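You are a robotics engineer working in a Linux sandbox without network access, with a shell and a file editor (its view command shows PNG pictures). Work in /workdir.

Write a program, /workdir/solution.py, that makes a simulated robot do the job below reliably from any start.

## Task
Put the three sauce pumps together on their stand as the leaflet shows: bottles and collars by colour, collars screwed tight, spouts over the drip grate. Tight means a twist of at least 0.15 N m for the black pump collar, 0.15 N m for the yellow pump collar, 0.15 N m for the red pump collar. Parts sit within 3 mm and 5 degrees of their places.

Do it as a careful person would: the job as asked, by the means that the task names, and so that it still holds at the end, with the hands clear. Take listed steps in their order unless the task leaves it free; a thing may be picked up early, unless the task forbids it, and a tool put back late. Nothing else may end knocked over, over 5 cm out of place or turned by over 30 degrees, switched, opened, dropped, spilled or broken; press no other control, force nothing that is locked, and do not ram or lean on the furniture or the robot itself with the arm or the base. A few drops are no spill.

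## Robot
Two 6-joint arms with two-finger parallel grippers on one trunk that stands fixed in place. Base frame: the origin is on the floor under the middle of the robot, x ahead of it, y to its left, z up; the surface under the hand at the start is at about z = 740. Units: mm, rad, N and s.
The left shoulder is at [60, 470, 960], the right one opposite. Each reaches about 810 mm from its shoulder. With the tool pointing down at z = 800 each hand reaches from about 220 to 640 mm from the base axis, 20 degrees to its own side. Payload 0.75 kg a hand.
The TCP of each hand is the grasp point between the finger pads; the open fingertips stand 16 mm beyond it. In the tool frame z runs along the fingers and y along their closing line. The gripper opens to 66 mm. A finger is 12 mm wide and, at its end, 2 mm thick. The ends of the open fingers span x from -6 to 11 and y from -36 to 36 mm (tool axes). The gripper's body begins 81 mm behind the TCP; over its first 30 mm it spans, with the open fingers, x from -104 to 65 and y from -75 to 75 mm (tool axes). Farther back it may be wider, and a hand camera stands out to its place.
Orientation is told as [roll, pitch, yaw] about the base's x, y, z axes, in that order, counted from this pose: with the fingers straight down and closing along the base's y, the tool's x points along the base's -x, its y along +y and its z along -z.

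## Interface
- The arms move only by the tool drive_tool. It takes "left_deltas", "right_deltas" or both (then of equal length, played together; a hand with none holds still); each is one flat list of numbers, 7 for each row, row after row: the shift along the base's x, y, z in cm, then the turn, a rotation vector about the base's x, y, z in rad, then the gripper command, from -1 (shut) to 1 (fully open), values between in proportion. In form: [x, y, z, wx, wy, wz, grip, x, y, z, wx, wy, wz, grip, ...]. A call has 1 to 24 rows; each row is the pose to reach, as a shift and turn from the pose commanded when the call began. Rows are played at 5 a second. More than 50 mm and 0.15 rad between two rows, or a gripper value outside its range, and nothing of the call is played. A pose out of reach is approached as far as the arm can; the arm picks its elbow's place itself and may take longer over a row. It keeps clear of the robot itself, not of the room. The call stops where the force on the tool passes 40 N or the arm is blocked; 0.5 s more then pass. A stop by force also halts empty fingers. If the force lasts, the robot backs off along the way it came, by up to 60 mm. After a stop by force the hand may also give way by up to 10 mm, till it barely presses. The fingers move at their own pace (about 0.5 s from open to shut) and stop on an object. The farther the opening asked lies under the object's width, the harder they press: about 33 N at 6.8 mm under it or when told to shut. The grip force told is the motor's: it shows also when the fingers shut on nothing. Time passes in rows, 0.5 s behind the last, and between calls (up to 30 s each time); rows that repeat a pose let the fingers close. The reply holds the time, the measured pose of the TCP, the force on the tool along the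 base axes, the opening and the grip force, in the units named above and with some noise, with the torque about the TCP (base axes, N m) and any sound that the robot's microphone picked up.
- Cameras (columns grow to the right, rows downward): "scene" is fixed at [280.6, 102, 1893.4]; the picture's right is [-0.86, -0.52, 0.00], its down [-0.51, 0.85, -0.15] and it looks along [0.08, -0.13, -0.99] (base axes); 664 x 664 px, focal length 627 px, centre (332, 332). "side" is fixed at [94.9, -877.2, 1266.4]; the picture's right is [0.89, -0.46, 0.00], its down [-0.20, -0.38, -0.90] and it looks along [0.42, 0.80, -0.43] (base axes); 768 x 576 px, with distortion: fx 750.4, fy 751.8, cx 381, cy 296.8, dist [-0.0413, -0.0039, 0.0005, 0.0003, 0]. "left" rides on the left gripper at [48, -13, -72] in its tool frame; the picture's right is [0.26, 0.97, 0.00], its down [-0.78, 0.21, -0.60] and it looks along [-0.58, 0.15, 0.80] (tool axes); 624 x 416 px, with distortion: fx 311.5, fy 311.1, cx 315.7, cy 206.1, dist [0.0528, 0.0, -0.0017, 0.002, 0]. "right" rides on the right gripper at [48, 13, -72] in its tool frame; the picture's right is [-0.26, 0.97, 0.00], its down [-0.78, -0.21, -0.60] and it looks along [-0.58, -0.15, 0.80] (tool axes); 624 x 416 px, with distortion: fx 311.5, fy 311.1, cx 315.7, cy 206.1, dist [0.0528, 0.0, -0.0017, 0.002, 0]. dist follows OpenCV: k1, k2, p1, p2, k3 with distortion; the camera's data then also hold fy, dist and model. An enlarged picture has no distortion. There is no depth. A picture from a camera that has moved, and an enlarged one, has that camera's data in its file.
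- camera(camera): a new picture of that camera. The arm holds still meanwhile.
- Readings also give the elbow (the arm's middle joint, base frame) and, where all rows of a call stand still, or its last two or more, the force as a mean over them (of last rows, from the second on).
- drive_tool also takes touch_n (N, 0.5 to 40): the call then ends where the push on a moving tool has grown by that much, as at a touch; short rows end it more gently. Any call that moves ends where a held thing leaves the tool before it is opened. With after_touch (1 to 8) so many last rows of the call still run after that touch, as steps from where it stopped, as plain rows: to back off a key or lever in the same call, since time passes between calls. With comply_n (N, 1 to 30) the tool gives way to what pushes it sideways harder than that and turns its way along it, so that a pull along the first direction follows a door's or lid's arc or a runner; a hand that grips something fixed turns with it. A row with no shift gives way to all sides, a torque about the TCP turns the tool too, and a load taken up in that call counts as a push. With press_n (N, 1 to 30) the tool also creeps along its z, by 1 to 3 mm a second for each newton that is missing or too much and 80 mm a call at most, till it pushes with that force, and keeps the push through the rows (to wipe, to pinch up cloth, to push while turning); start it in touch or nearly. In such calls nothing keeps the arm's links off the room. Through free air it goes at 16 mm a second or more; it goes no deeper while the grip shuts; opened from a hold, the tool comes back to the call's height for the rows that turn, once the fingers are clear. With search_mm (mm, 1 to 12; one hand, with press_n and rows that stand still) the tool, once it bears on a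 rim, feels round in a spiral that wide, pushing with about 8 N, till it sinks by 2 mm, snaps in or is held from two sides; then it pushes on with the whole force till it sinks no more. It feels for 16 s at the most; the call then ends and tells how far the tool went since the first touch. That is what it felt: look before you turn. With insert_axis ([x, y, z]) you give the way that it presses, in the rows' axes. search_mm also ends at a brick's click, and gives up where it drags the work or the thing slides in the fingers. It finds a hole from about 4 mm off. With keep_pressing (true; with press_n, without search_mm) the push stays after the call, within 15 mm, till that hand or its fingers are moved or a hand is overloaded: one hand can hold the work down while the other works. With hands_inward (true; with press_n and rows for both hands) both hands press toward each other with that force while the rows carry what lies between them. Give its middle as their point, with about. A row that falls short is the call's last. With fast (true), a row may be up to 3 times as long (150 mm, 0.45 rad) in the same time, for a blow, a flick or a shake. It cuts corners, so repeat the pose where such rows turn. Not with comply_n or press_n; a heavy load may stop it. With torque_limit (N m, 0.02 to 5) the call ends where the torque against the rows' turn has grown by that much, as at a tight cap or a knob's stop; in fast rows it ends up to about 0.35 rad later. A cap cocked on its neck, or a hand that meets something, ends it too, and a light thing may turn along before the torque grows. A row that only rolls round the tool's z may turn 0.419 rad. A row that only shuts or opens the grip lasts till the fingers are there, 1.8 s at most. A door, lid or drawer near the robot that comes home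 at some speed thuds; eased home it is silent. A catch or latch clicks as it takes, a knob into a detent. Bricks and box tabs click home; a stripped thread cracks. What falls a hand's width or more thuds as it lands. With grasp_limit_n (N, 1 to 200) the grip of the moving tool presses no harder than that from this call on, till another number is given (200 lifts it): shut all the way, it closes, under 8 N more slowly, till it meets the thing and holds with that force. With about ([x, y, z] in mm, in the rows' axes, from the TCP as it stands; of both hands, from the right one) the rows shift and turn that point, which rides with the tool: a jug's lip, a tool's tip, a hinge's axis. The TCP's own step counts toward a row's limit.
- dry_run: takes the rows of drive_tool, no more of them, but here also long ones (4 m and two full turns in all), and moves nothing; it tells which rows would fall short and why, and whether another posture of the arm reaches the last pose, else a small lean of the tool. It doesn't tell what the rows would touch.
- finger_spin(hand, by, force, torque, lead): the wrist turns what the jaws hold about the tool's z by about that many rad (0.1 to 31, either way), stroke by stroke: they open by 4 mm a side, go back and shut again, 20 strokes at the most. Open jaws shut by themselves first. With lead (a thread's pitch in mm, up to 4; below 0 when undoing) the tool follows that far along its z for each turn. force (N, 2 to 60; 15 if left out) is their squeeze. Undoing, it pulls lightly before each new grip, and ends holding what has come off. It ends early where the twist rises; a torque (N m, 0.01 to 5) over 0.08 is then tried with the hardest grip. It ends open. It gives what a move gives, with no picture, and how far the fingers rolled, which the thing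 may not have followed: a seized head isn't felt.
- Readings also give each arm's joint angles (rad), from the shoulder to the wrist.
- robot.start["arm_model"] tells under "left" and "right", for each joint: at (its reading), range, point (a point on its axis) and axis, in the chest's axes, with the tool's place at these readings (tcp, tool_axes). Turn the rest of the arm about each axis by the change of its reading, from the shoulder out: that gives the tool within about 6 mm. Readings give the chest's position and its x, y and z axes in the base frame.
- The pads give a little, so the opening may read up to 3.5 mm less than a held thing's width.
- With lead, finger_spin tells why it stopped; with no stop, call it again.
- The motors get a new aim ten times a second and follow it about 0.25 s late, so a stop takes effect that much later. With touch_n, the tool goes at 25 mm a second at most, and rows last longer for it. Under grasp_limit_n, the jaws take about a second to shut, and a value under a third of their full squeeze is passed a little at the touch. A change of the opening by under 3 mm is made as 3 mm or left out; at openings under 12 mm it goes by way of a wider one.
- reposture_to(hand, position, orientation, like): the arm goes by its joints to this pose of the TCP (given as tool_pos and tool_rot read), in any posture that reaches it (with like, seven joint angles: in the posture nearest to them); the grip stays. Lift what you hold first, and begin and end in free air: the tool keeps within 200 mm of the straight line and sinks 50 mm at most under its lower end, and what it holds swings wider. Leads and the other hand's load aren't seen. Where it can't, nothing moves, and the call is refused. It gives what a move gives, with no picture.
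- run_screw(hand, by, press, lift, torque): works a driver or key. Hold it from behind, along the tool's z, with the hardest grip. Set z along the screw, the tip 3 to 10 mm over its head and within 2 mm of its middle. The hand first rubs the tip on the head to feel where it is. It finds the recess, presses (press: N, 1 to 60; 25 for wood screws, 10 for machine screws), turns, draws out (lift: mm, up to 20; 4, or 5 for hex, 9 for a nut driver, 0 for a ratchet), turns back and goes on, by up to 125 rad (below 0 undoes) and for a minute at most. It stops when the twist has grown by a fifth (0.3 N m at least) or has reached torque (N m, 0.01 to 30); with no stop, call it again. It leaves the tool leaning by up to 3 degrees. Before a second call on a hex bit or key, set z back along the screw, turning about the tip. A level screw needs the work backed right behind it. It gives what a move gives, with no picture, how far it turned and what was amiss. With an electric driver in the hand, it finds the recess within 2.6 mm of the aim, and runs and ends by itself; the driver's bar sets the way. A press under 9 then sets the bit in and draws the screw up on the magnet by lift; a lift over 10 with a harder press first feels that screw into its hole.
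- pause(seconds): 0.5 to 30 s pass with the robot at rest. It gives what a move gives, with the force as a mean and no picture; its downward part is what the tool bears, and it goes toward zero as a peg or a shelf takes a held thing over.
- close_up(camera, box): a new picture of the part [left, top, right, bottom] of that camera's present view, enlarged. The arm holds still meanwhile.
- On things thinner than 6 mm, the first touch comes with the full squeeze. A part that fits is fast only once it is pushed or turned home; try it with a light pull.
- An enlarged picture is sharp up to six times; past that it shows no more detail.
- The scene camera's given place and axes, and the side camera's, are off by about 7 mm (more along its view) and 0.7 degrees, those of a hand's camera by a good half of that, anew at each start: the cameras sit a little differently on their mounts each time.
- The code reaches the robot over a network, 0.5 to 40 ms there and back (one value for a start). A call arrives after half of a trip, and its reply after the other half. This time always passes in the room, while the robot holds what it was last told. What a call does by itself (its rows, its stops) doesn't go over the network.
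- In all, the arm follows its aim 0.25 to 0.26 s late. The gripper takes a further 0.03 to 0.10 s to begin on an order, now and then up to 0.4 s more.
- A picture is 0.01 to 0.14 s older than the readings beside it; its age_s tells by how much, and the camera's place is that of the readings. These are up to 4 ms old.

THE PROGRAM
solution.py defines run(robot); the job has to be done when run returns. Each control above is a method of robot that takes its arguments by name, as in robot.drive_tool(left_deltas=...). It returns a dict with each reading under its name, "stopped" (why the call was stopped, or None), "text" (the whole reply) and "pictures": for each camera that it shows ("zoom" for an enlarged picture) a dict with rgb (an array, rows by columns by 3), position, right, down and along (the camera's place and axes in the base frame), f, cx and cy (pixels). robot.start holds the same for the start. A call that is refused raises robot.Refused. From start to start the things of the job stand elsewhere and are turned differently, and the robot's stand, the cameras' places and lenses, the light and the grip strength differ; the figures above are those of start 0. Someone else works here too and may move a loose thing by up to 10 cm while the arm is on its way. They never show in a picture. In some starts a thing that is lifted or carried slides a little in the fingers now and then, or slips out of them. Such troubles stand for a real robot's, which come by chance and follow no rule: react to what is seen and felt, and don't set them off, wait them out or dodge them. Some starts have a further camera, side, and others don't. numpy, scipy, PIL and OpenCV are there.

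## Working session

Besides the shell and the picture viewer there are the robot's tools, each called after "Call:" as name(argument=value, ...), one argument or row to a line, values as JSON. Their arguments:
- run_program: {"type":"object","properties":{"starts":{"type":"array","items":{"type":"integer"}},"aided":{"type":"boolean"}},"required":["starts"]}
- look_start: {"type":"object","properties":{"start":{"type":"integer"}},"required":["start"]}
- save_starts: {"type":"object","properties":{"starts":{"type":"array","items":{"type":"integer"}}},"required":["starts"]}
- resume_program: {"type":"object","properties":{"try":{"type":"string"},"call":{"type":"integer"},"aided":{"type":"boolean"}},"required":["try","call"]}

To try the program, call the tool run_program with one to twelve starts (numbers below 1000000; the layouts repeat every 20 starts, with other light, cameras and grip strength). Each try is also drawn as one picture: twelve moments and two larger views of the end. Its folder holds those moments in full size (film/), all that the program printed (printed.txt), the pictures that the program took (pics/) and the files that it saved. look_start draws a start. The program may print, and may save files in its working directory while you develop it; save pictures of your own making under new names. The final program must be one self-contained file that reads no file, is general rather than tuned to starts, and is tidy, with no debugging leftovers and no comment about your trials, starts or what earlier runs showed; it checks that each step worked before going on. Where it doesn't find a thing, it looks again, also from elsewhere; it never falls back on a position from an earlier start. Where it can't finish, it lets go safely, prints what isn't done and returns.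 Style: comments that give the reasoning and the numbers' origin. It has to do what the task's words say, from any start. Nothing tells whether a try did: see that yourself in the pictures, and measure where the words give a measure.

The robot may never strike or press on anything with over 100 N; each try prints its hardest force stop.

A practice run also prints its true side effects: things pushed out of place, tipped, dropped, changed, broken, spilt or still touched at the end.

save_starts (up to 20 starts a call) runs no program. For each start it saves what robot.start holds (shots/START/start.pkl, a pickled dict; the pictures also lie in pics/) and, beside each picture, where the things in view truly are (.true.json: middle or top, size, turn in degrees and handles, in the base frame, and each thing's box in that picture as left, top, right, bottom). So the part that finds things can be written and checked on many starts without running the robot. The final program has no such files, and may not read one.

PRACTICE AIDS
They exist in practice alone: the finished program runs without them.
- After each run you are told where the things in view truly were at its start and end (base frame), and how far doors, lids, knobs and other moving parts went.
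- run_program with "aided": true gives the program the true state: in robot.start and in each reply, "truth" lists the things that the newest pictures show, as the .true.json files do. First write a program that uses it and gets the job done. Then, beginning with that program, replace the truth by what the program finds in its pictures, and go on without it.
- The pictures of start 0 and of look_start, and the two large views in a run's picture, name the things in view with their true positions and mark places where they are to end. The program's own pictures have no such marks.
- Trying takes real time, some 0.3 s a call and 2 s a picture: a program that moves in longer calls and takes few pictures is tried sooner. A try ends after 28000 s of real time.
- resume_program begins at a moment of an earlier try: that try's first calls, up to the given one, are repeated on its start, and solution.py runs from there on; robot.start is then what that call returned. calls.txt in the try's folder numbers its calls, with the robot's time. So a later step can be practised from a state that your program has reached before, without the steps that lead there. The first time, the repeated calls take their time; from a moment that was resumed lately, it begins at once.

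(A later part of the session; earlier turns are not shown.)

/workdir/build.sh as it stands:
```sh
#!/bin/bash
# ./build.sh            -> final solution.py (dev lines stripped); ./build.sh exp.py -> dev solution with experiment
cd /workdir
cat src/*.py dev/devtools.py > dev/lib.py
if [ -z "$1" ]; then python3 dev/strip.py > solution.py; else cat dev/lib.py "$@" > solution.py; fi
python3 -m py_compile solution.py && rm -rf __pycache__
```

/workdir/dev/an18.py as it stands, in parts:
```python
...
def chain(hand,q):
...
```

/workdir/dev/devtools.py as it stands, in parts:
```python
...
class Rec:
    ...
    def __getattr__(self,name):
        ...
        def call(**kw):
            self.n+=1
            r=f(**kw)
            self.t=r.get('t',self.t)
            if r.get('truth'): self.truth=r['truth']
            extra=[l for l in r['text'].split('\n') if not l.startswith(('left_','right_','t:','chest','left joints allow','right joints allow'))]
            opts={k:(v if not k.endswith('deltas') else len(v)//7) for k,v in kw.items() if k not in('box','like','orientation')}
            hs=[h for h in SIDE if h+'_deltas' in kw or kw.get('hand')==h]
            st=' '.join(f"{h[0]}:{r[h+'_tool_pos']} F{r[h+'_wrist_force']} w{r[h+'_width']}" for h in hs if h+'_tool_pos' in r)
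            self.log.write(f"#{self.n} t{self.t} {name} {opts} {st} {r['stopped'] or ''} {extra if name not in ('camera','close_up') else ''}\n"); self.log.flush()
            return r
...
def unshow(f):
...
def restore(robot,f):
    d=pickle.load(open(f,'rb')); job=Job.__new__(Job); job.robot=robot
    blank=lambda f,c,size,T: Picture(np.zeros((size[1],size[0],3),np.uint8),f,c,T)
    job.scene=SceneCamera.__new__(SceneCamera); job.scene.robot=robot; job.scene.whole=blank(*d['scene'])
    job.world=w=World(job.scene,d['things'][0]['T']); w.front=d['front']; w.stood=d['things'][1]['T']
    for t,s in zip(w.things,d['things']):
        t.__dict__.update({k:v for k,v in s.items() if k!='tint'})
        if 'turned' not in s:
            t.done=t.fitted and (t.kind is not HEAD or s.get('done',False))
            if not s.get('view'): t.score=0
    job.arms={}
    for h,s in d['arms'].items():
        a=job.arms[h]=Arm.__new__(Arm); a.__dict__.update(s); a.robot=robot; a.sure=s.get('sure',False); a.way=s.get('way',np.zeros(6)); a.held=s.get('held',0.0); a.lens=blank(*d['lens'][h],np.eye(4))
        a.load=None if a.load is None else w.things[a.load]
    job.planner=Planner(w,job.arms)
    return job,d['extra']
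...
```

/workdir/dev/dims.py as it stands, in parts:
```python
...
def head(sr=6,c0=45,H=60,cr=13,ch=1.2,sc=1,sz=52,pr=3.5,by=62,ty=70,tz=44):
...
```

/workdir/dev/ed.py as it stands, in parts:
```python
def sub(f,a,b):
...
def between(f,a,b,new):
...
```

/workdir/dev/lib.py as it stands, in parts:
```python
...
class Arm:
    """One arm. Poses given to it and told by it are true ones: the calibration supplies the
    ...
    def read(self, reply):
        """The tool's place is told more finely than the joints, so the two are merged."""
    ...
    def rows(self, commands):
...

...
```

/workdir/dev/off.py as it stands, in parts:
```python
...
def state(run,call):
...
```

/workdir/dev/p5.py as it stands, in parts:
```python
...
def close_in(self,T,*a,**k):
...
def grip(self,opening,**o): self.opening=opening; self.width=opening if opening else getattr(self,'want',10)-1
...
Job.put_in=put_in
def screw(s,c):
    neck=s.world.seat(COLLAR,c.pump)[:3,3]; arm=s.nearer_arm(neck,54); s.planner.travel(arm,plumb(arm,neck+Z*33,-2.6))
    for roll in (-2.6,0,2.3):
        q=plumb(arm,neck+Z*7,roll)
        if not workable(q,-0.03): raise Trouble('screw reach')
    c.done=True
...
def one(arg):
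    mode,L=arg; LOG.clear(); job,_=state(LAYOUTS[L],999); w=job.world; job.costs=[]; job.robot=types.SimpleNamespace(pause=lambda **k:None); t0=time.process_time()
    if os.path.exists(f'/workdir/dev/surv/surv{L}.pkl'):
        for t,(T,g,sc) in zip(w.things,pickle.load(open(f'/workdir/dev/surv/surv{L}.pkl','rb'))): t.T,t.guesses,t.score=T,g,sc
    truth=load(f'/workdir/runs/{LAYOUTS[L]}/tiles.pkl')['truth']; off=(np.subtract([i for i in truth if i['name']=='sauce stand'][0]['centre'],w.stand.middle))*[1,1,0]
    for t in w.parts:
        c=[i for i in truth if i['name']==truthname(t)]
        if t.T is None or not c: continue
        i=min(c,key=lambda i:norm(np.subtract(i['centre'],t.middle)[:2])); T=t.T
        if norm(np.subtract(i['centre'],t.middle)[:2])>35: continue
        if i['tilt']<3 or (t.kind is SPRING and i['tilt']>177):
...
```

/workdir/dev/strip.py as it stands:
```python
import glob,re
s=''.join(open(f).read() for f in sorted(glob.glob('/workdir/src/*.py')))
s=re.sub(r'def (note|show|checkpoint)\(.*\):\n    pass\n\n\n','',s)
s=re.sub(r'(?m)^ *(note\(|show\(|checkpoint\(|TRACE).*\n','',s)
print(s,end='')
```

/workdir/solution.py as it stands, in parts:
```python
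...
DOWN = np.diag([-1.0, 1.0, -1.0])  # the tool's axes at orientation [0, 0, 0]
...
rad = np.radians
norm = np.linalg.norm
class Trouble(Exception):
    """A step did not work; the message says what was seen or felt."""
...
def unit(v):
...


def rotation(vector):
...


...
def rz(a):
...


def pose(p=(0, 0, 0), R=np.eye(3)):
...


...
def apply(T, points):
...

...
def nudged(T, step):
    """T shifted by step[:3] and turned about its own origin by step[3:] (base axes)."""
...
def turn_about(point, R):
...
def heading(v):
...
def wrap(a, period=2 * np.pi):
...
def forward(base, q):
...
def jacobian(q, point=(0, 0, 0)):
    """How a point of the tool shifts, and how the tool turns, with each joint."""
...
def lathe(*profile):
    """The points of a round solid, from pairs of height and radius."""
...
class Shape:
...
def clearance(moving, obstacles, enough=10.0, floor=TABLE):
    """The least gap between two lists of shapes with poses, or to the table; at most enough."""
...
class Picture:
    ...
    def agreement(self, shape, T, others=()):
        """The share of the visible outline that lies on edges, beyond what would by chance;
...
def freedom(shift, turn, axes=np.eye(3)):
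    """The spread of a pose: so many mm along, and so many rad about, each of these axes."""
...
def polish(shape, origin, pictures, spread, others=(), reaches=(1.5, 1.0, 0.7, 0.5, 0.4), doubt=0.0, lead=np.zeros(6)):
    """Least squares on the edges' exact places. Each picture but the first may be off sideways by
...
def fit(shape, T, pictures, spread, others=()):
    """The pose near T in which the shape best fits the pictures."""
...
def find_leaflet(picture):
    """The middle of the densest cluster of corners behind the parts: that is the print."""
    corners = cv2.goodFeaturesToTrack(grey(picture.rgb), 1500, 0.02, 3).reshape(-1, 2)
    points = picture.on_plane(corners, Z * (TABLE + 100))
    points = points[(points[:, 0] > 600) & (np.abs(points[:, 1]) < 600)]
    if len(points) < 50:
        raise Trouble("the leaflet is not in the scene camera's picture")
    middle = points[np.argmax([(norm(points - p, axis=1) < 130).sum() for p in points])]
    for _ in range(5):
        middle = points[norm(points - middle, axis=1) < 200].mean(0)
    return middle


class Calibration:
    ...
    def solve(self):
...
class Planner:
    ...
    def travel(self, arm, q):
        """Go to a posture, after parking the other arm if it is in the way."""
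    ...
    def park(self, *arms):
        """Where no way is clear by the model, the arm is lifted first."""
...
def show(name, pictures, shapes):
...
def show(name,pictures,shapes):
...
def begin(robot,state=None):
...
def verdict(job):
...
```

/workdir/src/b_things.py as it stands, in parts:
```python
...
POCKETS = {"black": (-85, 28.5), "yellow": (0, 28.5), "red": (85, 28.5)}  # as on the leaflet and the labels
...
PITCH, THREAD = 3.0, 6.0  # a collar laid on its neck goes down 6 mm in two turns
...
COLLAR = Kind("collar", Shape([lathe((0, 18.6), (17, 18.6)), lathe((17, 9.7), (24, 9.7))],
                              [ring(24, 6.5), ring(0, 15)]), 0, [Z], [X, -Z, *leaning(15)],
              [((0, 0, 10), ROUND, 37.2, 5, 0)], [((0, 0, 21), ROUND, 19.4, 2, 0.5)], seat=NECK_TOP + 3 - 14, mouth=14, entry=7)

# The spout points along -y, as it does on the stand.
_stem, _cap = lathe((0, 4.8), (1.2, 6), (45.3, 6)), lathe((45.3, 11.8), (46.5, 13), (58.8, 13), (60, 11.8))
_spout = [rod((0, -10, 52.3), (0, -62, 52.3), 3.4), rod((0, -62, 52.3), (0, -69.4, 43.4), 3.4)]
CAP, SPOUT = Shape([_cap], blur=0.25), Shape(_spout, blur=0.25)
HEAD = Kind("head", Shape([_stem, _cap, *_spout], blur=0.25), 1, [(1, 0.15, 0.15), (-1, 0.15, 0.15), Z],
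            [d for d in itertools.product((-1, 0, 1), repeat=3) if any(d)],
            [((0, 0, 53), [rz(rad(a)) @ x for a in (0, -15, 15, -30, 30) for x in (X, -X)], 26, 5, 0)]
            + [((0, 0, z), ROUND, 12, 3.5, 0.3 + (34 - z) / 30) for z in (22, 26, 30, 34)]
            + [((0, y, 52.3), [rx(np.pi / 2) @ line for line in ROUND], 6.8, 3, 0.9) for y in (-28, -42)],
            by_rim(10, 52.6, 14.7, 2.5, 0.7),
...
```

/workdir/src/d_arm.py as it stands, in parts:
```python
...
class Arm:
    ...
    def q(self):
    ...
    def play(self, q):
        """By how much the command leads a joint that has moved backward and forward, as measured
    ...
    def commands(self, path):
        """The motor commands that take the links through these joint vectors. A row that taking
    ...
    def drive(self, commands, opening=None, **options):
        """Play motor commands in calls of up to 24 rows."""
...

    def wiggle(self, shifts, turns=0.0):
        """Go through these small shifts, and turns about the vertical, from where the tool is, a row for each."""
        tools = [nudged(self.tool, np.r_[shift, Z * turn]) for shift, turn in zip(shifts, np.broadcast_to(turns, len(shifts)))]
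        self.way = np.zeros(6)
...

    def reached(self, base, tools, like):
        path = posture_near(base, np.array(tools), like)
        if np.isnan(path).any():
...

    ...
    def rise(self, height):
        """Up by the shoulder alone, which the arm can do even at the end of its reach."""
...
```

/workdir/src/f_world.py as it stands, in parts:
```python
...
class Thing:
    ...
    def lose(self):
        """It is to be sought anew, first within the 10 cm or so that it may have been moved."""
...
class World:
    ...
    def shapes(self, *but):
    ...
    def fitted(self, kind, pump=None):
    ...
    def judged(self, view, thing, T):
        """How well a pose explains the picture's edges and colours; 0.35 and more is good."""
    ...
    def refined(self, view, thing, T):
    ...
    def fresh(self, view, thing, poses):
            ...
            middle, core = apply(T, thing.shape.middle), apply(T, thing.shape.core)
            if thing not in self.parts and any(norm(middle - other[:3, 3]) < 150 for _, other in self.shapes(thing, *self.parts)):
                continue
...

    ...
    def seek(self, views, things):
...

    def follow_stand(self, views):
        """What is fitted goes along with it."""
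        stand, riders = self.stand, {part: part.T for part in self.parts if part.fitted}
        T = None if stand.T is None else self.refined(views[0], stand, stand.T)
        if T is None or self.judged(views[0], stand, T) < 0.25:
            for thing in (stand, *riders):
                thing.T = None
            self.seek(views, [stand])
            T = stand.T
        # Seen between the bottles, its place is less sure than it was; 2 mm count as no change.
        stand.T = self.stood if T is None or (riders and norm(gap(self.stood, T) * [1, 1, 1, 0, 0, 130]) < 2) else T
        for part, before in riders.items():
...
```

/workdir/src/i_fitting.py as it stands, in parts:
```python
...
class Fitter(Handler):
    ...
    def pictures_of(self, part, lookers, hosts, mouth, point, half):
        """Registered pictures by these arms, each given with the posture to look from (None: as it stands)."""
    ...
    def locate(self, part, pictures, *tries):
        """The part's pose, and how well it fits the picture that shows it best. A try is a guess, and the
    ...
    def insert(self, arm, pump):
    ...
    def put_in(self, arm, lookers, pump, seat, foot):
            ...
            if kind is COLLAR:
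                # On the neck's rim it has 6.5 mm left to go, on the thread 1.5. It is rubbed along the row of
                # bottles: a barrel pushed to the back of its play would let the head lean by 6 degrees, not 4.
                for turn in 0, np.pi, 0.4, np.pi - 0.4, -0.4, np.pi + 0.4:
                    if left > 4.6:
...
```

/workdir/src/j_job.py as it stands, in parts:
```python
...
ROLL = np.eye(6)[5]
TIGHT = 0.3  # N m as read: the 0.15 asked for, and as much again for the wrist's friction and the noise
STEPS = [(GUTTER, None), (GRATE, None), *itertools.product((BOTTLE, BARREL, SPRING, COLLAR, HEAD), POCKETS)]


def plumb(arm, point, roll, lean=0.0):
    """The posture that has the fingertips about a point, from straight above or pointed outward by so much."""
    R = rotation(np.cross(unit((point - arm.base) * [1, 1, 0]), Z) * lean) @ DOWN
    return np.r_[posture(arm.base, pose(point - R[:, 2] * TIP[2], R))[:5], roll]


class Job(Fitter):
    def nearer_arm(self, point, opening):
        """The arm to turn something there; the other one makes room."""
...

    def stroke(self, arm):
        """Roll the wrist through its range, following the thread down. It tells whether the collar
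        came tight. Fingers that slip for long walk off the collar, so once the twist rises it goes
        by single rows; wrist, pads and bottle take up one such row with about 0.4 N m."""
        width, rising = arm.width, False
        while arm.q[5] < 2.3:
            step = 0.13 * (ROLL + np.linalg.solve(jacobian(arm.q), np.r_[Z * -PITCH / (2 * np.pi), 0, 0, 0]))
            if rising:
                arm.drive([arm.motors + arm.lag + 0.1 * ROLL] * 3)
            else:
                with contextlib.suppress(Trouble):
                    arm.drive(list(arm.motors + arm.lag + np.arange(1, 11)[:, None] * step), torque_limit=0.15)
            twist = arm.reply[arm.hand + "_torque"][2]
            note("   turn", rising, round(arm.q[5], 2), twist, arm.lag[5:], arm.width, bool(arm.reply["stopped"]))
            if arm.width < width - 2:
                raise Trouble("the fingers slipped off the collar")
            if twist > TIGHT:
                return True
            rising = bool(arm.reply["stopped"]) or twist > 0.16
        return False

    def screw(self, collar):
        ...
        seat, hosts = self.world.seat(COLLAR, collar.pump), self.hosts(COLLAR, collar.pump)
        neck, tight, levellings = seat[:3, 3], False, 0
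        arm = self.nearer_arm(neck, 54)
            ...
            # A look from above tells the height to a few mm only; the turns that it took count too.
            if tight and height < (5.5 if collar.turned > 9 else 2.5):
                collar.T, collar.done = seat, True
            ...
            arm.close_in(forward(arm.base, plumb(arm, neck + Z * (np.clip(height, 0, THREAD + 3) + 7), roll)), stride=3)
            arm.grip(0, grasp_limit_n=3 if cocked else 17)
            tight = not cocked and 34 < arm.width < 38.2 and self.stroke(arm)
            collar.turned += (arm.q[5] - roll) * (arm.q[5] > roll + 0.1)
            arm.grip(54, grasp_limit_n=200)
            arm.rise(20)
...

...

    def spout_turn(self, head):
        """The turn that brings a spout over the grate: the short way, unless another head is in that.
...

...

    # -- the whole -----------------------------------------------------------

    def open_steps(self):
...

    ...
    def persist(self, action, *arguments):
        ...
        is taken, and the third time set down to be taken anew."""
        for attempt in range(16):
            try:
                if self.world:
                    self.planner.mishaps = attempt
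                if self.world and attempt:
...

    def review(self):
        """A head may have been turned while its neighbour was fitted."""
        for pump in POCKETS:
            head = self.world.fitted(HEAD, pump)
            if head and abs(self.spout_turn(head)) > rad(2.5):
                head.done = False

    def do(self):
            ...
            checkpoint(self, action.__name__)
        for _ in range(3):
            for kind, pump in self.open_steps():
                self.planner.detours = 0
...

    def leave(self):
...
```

```bash
cd /workdir; cp -r src old/src_055; cat > /tmp/e.py <<'E'
import sys; sys.path.insert(0,'/workdir/dev')
from ed import *
sub('f_world.py',"for _, other in self.shapes(thing, *self.parts)):","for _, other in self.shapes(thing, self.leaflet, *self.parts)):")
between('f_world.py',"    def follow_stand(","        # Seen between the bottles",'''    def follow_stand(self, views):
        """What is fitted goes along with it. It fits with 0.7 where it is, but with up to 0.4 one pocket off."""
        stand, riders = self.stand, {part: part.T for part in self.parts if part.fitted}
        T = None if stand.T is None else self.refined(views[0], stand, stand.T)
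        if T is None or self.judged(views[0], stand, T) < 0.5:
            for thing in (stand, *riders):
                thing.T = None
            self.seek(views, [stand])
            fits = [(self.judged(views[0], stand, each), each) for each in (T, stand.T) if each is not None]
            T = max([(0.2, None), *fits], key=lambda f: f[0])[1]
''')
sub('i_fitting.py','''                # On the neck's rim it has 6.5 mm left to go, on the thread 1.5. It is rubbed along the row of
                # bottles: a barrel pushed to the back of its play would let the head lean by 6 degrees, not 4.
''','''                # On the neck's rim it has 6.5 mm left to go, on the thread 1.5.
''')
sub('b_things.py','''# The spout points along -y''','''COLLAR_FROM_ABOVE = Shape([lathe((0, 18.1), (17, 18.1)), lathe((17, 9.7), (24, 9.7))], blur=0.25)  # its flutes blur into this

# The spout points along -y''')
sub('b_things.py','''CAP, SPOUT = Shape([_cap], blur=0.25), Shape(_spout, blur=0.25)''','''CAP, SPOUT, CAP_FACE = Shape([_cap], blur=0.25), Shape(_spout, blur=0.25), Shape([lathe((59.9, 11), (60, 11))])''')
between('j_job.py','    def stroke(','    def screw(','''    def stroke(self, arm):
        """Roll the wrist through its range, following the thread down, and tell the greatest twist.
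        Fingers that slip for long walk off the collar, so once the twist rises it goes by single rows,
        and by few of them; wrist, pads and bottle take up one such row with about 0.4 N m."""
        width, rising, twists = arm.width, False, [0.0]
        while arm.q[5] < 2.3 and twists[-1] <= TIGHT and max(twists[:-3], default=0) <= SNUG:
            step = 0.13 * (ROLL + np.linalg.solve(jacobian(arm.q), np.r_[Z * -PITCH / (2 * np.pi), 0, 0, 0]))
            if rising:
                arm.drive([arm.motors + arm.lag + 0.1 * ROLL] * 3)
            else:
                with contextlib.suppress(Trouble):
                    arm.drive(list(arm.motors + arm.lag + np.arange(1, 11)[:, None] * step), torque_limit=0.15)
            twists.append(arm.reply[arm.hand + "_torque"][2])
            note("   turn", rising, round(arm.q[5], 2), twists[-1], arm.lag[5:], arm.width, bool(arm.reply["stopped"]))
            if arm.width < width - 2:
                raise Trouble("the fingers slipped off the collar")
            rising = bool(arm.reply["stopped"]) or twists[-1] > 0.16 or max(twists) > SNUG
        return max(twists)

''')
sub('j_job.py','''STEPS = [''','''SNUG = 0.2   # N m; a collar that still runs freely reads under 0.15
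PATIENCE = 5000.0  # s; the job takes about 2000
STEPS = [''')
sub('j_job.py','neck, tight, levellings = seat[:3, 3], False, 0','neck, twist, levellings = seat[:3, 3], 0.0, 0')
sub('j_job.py','if tight and height <','if twist > TIGHT and height <')
between('j_job.py','            arm.grip(0, grasp_limit_n=3 if cocked else 17)','            arm.grip(54, grasp','''            arm.grip(0, grasp_limit_n=3 if cocked else 25 if twist > SNUG else 17)
            twist = self.stroke(arm) if not cocked and 34 < arm.width < 38.2 else 0.0
            collar.turned += (arm.q[5] - roll) * (arm.q[5] > roll + 0.1)
            if arm.q[5] > 2.3 and twist <= SNUG:
                # Let go while it is tipped back, the bottle swings forward and throws the barrel to the front of its
                # play. Clamped at the back of it, the barrel would let the head lean by 6 degrees, not by 3.
                arm.wiggle(np.outer([3, 6, 6], self.world.stand.T[:3, 1]))
''')
between('j_job.py','    def spout_turn(','    # -- the whole ---','''    def misalignment(self, head):
        """The turn that brings a spout over the grate (the short way, unless another head is in that), and
        the head's lean as a rotation vector. The scene camera finds the cap first, and then the spout on its
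        round about it. The cap's face is 39 mm above the collar, in whose hole the stem has 0.6 mm of play."""
        seat = self.world.seat(HEAD, head.pump)
        self.planner.park(*self.arms.values())
        picture, sideways = self.scene.picture(apply(seat, Z * 53), 85), freedom([3, 3, 0.01], 0.0001)
        T = fit(CAP, seat, [picture], sideways)
        T = max((T @ pose(R=rz(a)) for a in np.arange(0, 2 * np.pi, 0.01)), key=lambda each: picture.agreement(SPOUT, each, [(CAP, T)]))
        T = polish(HEAD.shape, T, [picture], freedom([1, 1, 0.1], [0.03, 0.03, 0.02]))
        score, by = picture.agreement(SPOUT, T, [(CAP, T)]), wrap(heading(seat[:3, 0]) - heading(T[:3, 0]))
        show("spout", [picture], [(HEAD.shape, T)])
        if score < 0.25:
            head.lose()
            raise Trouble(f"there is no head on the {head.pump} pump")
        head.T = seat @ pose(R=rz(-by))
        heads = [(part.shape, part.T) for part in self.world.parts if part.fitted and part.kind is HEAD and part is not head]
        collar = fit(COLLAR_FROM_ABOVE, self.world.seat(COLLAR, head.pump), [picture], sideways / 2, [(HEAD.shape, T), *heads])
        aside = np.cross(Z, (fit(CAP_FACE, seat, [picture], sideways) - collar)[:3, 3])
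        lean = unit(aside) * max(norm(aside) - 0.6, 0) / 39
        note("check", "head", "spout", head.pump, round(score, 2), round(np.degrees(by), 1), round(np.degrees(norm(lean)), 1), np.degrees(lean @ seat[:3, :2]))
        if abs(by) > 0.5 and any(clearance([(head.shape, seat @ pose(R=rz(-a)))], heads, 3) < 3 for a in np.linspace(0, by, 25)[:-2]):
            by -= np.sign(by) * 2 * np.pi
        return by, lean

    def aim_spout(self, head):
        """The head turns freely, so a light grip on its cap does, and the hand may slant a little where the arm
        would else be stretched. A head also leans as far as its play lets it. Set upright, it stays so about one
        time in three, and only till the stand is shaken; so that waits until all heads are in."""
        seat, hosts = self.world.seat(HEAD, head.pump), self.hosts(HEAD, head.pump)
        cap, pivot, all_in = apply(seat, Z * 48), apply(seat, Z * HEAD.mouth), all(self.world.fitted(HEAD, pump) for pump in POCKETS)
        for attempt in range(8):
            by, lean = self.misalignment(head)
            if aligned(by, lean * all_in):
                head.done = True
                return
            arm, by = self.nearer_arm(cap, 50), np.clip(by, -2.5, 2.5)
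            slant = np.clip((norm((cap - arm.base)[:2]) - 540) / 200, 0, 0.17)
            roll = by / 2 + wrap(heading(forward(0, plumb(arm, cap, 0, slant))[:3, 1]) - heading(head.T[:3, 0]) - by / 2, np.pi)
            self.planner.travel(arm, plumb(arm, cap + Z * 22, roll, slant))
            T, score = self.locate(head, self.pictures_of(head, [(arm, None)], hosts, seat[:3, 3], cap, 70), (head.T, [1.2, 1.2, 3], 1.5))
            high = (T - seat)[2, 3] * (score > 0.25)
            arm.close_in(forward(arm.base, plumb(arm, cap + Z * high, roll, slant)), stride=3)
            arm.grip(0, grasp_limit_n=6)
            note("  cap", round(score, 2), round(high, 1), arm.width, round(slant, 2), attempt)
            if 23 < arm.width < 28:
                arm.roll(arm.q[5] - by)
                head.T = turn_about(cap, rz(by)) @ head.T
                if all_in and abs(by) < 0.1:  # the closing fingers have taken out the lean along their line
                    back = -seat[:3, 0] * (lean @ seat[:3, 0]) * (0.85, 1.1, 0.6)[attempt % 3]
                    arm.pass_through([turn_about(pivot, rotation(back * share)) @ arm.tool for share in (1 / 3, 2 / 3, 1, 1)])
            arm.grip(50, grasp_limit_n=200)
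            arm.rise(25)
        raise Trouble(f"the head of the {head.pump} pump does not stay upright with its spout over the grate")

''')
sub('j_job.py','''def plumb(arm, point, roll, lean=0.0):''','''def aligned(turn, lean):
    """Whether a head is within the 5 degrees allowed, less twice what its lean is measured to."""
    return np.hypot(turn, norm(lean)) < rad(4.25) and abs(turn) < rad(2.5)


def plumb(arm, point, roll, slant=0.0):''')
sub('j_job.py','[1, 1, 0]), Z) * lean) @ DOWN','[1, 1, 0]), Z) * slant) @ DOWN')
between('j_job.py','    def review(','    def do(','''    def review(self):
        """A head may have been turned or shaken while its neighbour was handled."""
        for pump in POCKETS:
            if head := self.world.fitted(HEAD, pump):
                head.done = aligned(*self.misalignment(head))

''')
sub('j_job.py','''        for _ in range(3):
            for kind, pump in self.open_steps():''','''        for _ in range(5):
            for kind, pump in self.open_steps():''')
sub('j_job.py','''        for attempt in range(16):
            try:''','''        for attempt in range(16):
            if max(arm.reply["t"] for arm in self.arms.values()) > PATIENCE:
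                break
            try:''')
between('d_arm.py','    def wiggle(','    def reached(','''    def pass_through(self, tools):
        """Go through these poses near the present one, a row for each."""
        self.way = np.zeros(6)
        self.drive(self.commands(self.reached(self.base, tools, self.q)))

    def wiggle(self, shifts, turns=0.0):
        """Go through these small shifts, and turns about the vertical, from where the tool is."""
        self.pass_through([nudged(self.tool, np.r_[shift, Z * turn]) for shift, turn in zip(shifts, np.broadcast_to(turns, len(shifts)))])

''')
E
python3 /tmp/e.py; cat > dev/j1.py <<'E'
_note2=note; _troubles=[]; CAP_CALLS=2400
def note(*w):
    _note2(*w)
    if w and w[0]=='TROUBLE':
        _troubles.append(str(w[2]))
        if not isinstance(w[2],Trouble) or len(_troubles)>22 or _troubles[-7:].count(str(w[2]))>5: raise KeyboardInterrupt
    if _robot and _robot.n>CAP_CALLS: raise KeyboardInterrupt
def run(robot):
    global CAP_CALLS
    job,_=begin(robot)
    try: job.do()
    except (Trouble,KeyboardInterrupt) as t: _note2('GIVEUP',t)
    CAP_CALLS=1e9
    job.leave(); note('END',[(k.name,p) for k,p in job.open_steps()]); verdict(job)
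E
./build.sh dev/j1.py; python3 -m pyflakes solution.py 2>/dev/null | head; grep -n "spout_turn" src/*.py; cat dev/p5.py | head -30; cat dev/j2.py
```

```text
"""kinematic dry run: p5.py mode layouts...   mode: 0 as is, s<dx>,<dy> stand moved, r<seed> random part moves"""
from off import *
import multiprocessing as mp, time, types, io, traceback
LOG=[]; TRIES=int(os.environ.get('TRIES',3))
def follow(self,corners,pace=1,opening=None,**o):
    self.motors=corners[-1]-self.offsets; self.lag=np.zeros(6); self.moves=getattr(self,'moves',0)+1
    if not self.load: self.width=self.opening
def close_in(self,T,*a,**k):
    p=self.line(T)
    if p is None: raise Trouble('close_in out of reach')
    follow(self,p); return 0.0
def grip(self,opening,**o): self.opening=opening; self.width=opening if opening else getattr(self,'want',10)-1
Arm.follow=follow; Arm.close_in=close_in; Arm.grip=grip; Arm.make_sure=lambda s:None; Arm.nudge=Arm.relax=Arm.wiggle=lambda *a,**k:None
Arm.read=lambda s,r:None
Arm.picture=lambda s,*a:types.SimpleNamespace(eye=(s.tool@s.mount)[:3,3],hand=s.hand,move=lambda M:None)
def together(m):
    for a,c in m.items(): follow(a,c)
lib.follow_together=together
World.identify=lambda s,t,p,o:(0.5,t.T); World.tie=lambda s,t,T:(np.zeros(3),0.5); lib.matched=lambda k,T,*a:(0.5,T); lib.show=lambda *a:None; lib.checkpoint=lambda *a,**k:None
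def note(*w):
    if w[0]=='TROUBLE': LOG.append(f'!{w[2]}' if isinstance(w[2],Trouble) else traceback.format_exc())
    if w[0] in('hindrance',) or w[0]=='handier' and w[1][0]>w[1][1]: LOG.append(str(w))
    if w[0]=='stand to': LOG.append(f'stand{np.round(w[2][:2]).astype(int).tolist()}{w[4] or ""}')
lib.note=note
def survey(s):
    s.planner.park(*s.arms.values())
    for t in s.world.things:
        if t.lost: t.lost=False; t.T=shifted(t.T,Z*2) if t is not s.world.stand else t.T
Job.survey=survey; Job.recheck=lambda *a:None
take0=Job.take
import glob
def run(robot):
    run_,call=open('/workdir/dev/resume.txt').read().split()[:2]
    f=sorted(glob.glob(f'/workdir/runs/{run_}/state/{int(call):04d}_*.pkl'))[0]
    job,e=begin(robot,f); A=job.arms; name=f.split('_')[-1][:-4]
    try:
        if name in('prepare',): job.persist(job.take_stock)
        if name in('prepare','stock'): job.persist(job.place_stand)
        for _ in range(2):
            for kind,pump in job.open_steps():
                job.persist(job.fit_part,kind,pump); checkpoint(job,f'{kind.name}-{pump}')
            job.persist(job.review)
            if not job.open_steps(): break
    except Trouble as t: note('GIVEUP',t)
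    job.leave(); note('END',[(k.name,p) for k,p in job.open_steps()]); verdict(job)
```

```bash
cd /workdir; python3 - <<'E'
s=open('dev/devtools.py').read()
s=s.replace("a.load=None if a.load is None","a.reply=robot.start if robot else {'t':0}\n        a.load=None if a.load is None")
open('dev/devtools.py','w').write(s)
E
./build.sh dev/j1.py; cd dev; cat > t10.py <<'E'
from off import *
lib.note=lambda *a:print(*a); lib.show=lambda *a:None
run='053_start108'
job,_=state(run,1604)
(P,),shapes,world=unshow(f'/workdir/runs/{run}/show/1604_spout.pkl')
job.scene.picture=lambda *a:P
def drive(self,c,opening=None,**o):
    self.rows(c); self.motors=c[-1]-self.lag; self.opening=self.opening if opening is None else opening; self.width=self.opening or getattr(self,'want',25)
    self.reply={self.hand+'_wrist_force':[0,0,0],self.hand+'_torque':[0,0,next(TW)],'stopped':None,'t':0}
TW=itertools.repeat(0.05)
Arm.drive=drive; Arm.make_sure=lambda s:None
def together(m):
    for a,c in m.items(): a.motors=c[-1]-a.offsets
lib.follow_together=together
job.pictures_of=lambda *a:[]; job.locate=lambda part,*a:(part.T,0.5)
h=job.world.fitted(HEAD,'yellow')
try: job.aim_spout(h)
except Trouble as t: print(t)
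job.review(); print(job.open_steps())
for a in job.arms.values(): a.want=37
c=job.world.fitted(COLLAR,'yellow'); c.turned=0
TW=itertools.chain([.05]*45,[.22]*40,itertools.repeat(.35))
job.screw(c); print(c.done,c.turned)
E
python3 t10.py 2>&1 | cut -c1-150 | tail -60
```

```text
check head spout yellow 0.59 -0.5 6.1 [5.92 1.49]
  cap 0.5 0.0 25 0.07 0
check head spout yellow 0.59 -0.5 6.1 [5.92 1.49]
  cap 0.5 0.0 25 0.07 1
check head spout yellow 0.59 -0.5 6.1 [5.92 1.49]
  cap 0.5 0.0 25 0.07 2
check head spout yellow 0.59 -0.5 6.1 [5.92 1.49]
  cap 0.5 0.0 25 0.07 3
check head spout yellow 0.59 -0.5 6.1 [5.92 1.49]
  cap 0.5 0.0 25 0.07 4
check head spout yellow 0.59 -0.5 6.1 [5.92 1.49]
  cap 0.5 0.0 25 0.07 5
check head spout yellow 0.59 -0.5 6.1 [5.92 1.49]
  cap 0.5 0.0 25 0.07 6
check head spout yellow 0.59 -0.5 6.1 [5.92 1.49]
  cap 0.5 0.0 25 0.07 7
the head of the yellow pump does not stay upright with its spout over the grate
check head spout black 0.62 -0.6 5.3 [ 5.33 -0.26]
check head spout yellow 0.59 -0.5 6.1 [5.92 1.49]
check head spout red 0.64 1.3 6.0 [ 5.7  -1.85]
[(<lib.Kind object at 0x7f347acbabe0>, 'black'), (<lib.Kind object at 0x7f347acbabe0>, 'yellow'), (<lib.Kind object at 0x7f347acbabe0>, 'red')]
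check collar 0.5 [ 0.  0. -0.  0. -0.  0.]
   turn False -1.3 0.05 [0.01] 37 False
   turn False 0.0 0.05 [0.01] 37 False
   turn False 1.3 0.05 [0.01] 37 False
   turn False 2.6 0.05 [0.01] 37 False
check collar 0.5 [ 0.  0. -0.  0. -0.  0.]
   turn False -1.3 0.05 [0.01] 37 False
   turn False 0.0 0.05 [0.01] 37 False
   turn False 1.3 0.05 [0.01] 37 False
   turn False 2.6 0.05 [0.01] 37 False
check collar 0.5 [ 0.  0. -0.  0. -0.  0.]
   turn False -1.3 0.05 [0.01] 37 False
   turn False 0.0 0.05 [0.01] 37 False
   turn False 1.3 0.05 [0.01] 37 False
   turn False 2.6 0.05 [0.01] 37 False
check collar 0.5 [ 0.  0. -0.  0. -0.  0.]
   turn False -1.3 0.05 [0.01] 37 False
   turn False 0.0 0.22 [0.01] 37 False
   turn True 0.1 0.22 [0.01] 37 False
   turn True 0.2 0.22 [0.01] 37 False
   turn True 0.3 0.22 [0.01] 37 False
check collar 0.5 [ 0.  0. -0.  0. -0.  0.]
   turn False -1.3 0.22 [0.01] 37 False
   turn True -1.2 0.22 [0.01] 37 False
   turn True -1.1 0.22 [0.01] 37 False
   turn True -1.0 0.22 [0.01] 37 False
check collar 0.5 [ 0.  0. -0.  0. -0.  0.]
   turn False -1.3 0.22 [0.01] 37 False
   turn True -1.2 0.22 [0.01] 37 False
   turn True -1.1 0.22 [0.01] 37 False
   turn True -1.0 0.22 [0.01] 37 False
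check collar 0.5 [ 0.  0. -0.  0. -0.  0.]
   turn False -1.3 0.35 [0.01] 37 False
check collar 0.5 [ 0.  0. -0.  0. -0.  0.]
True 23.00288783170761
```

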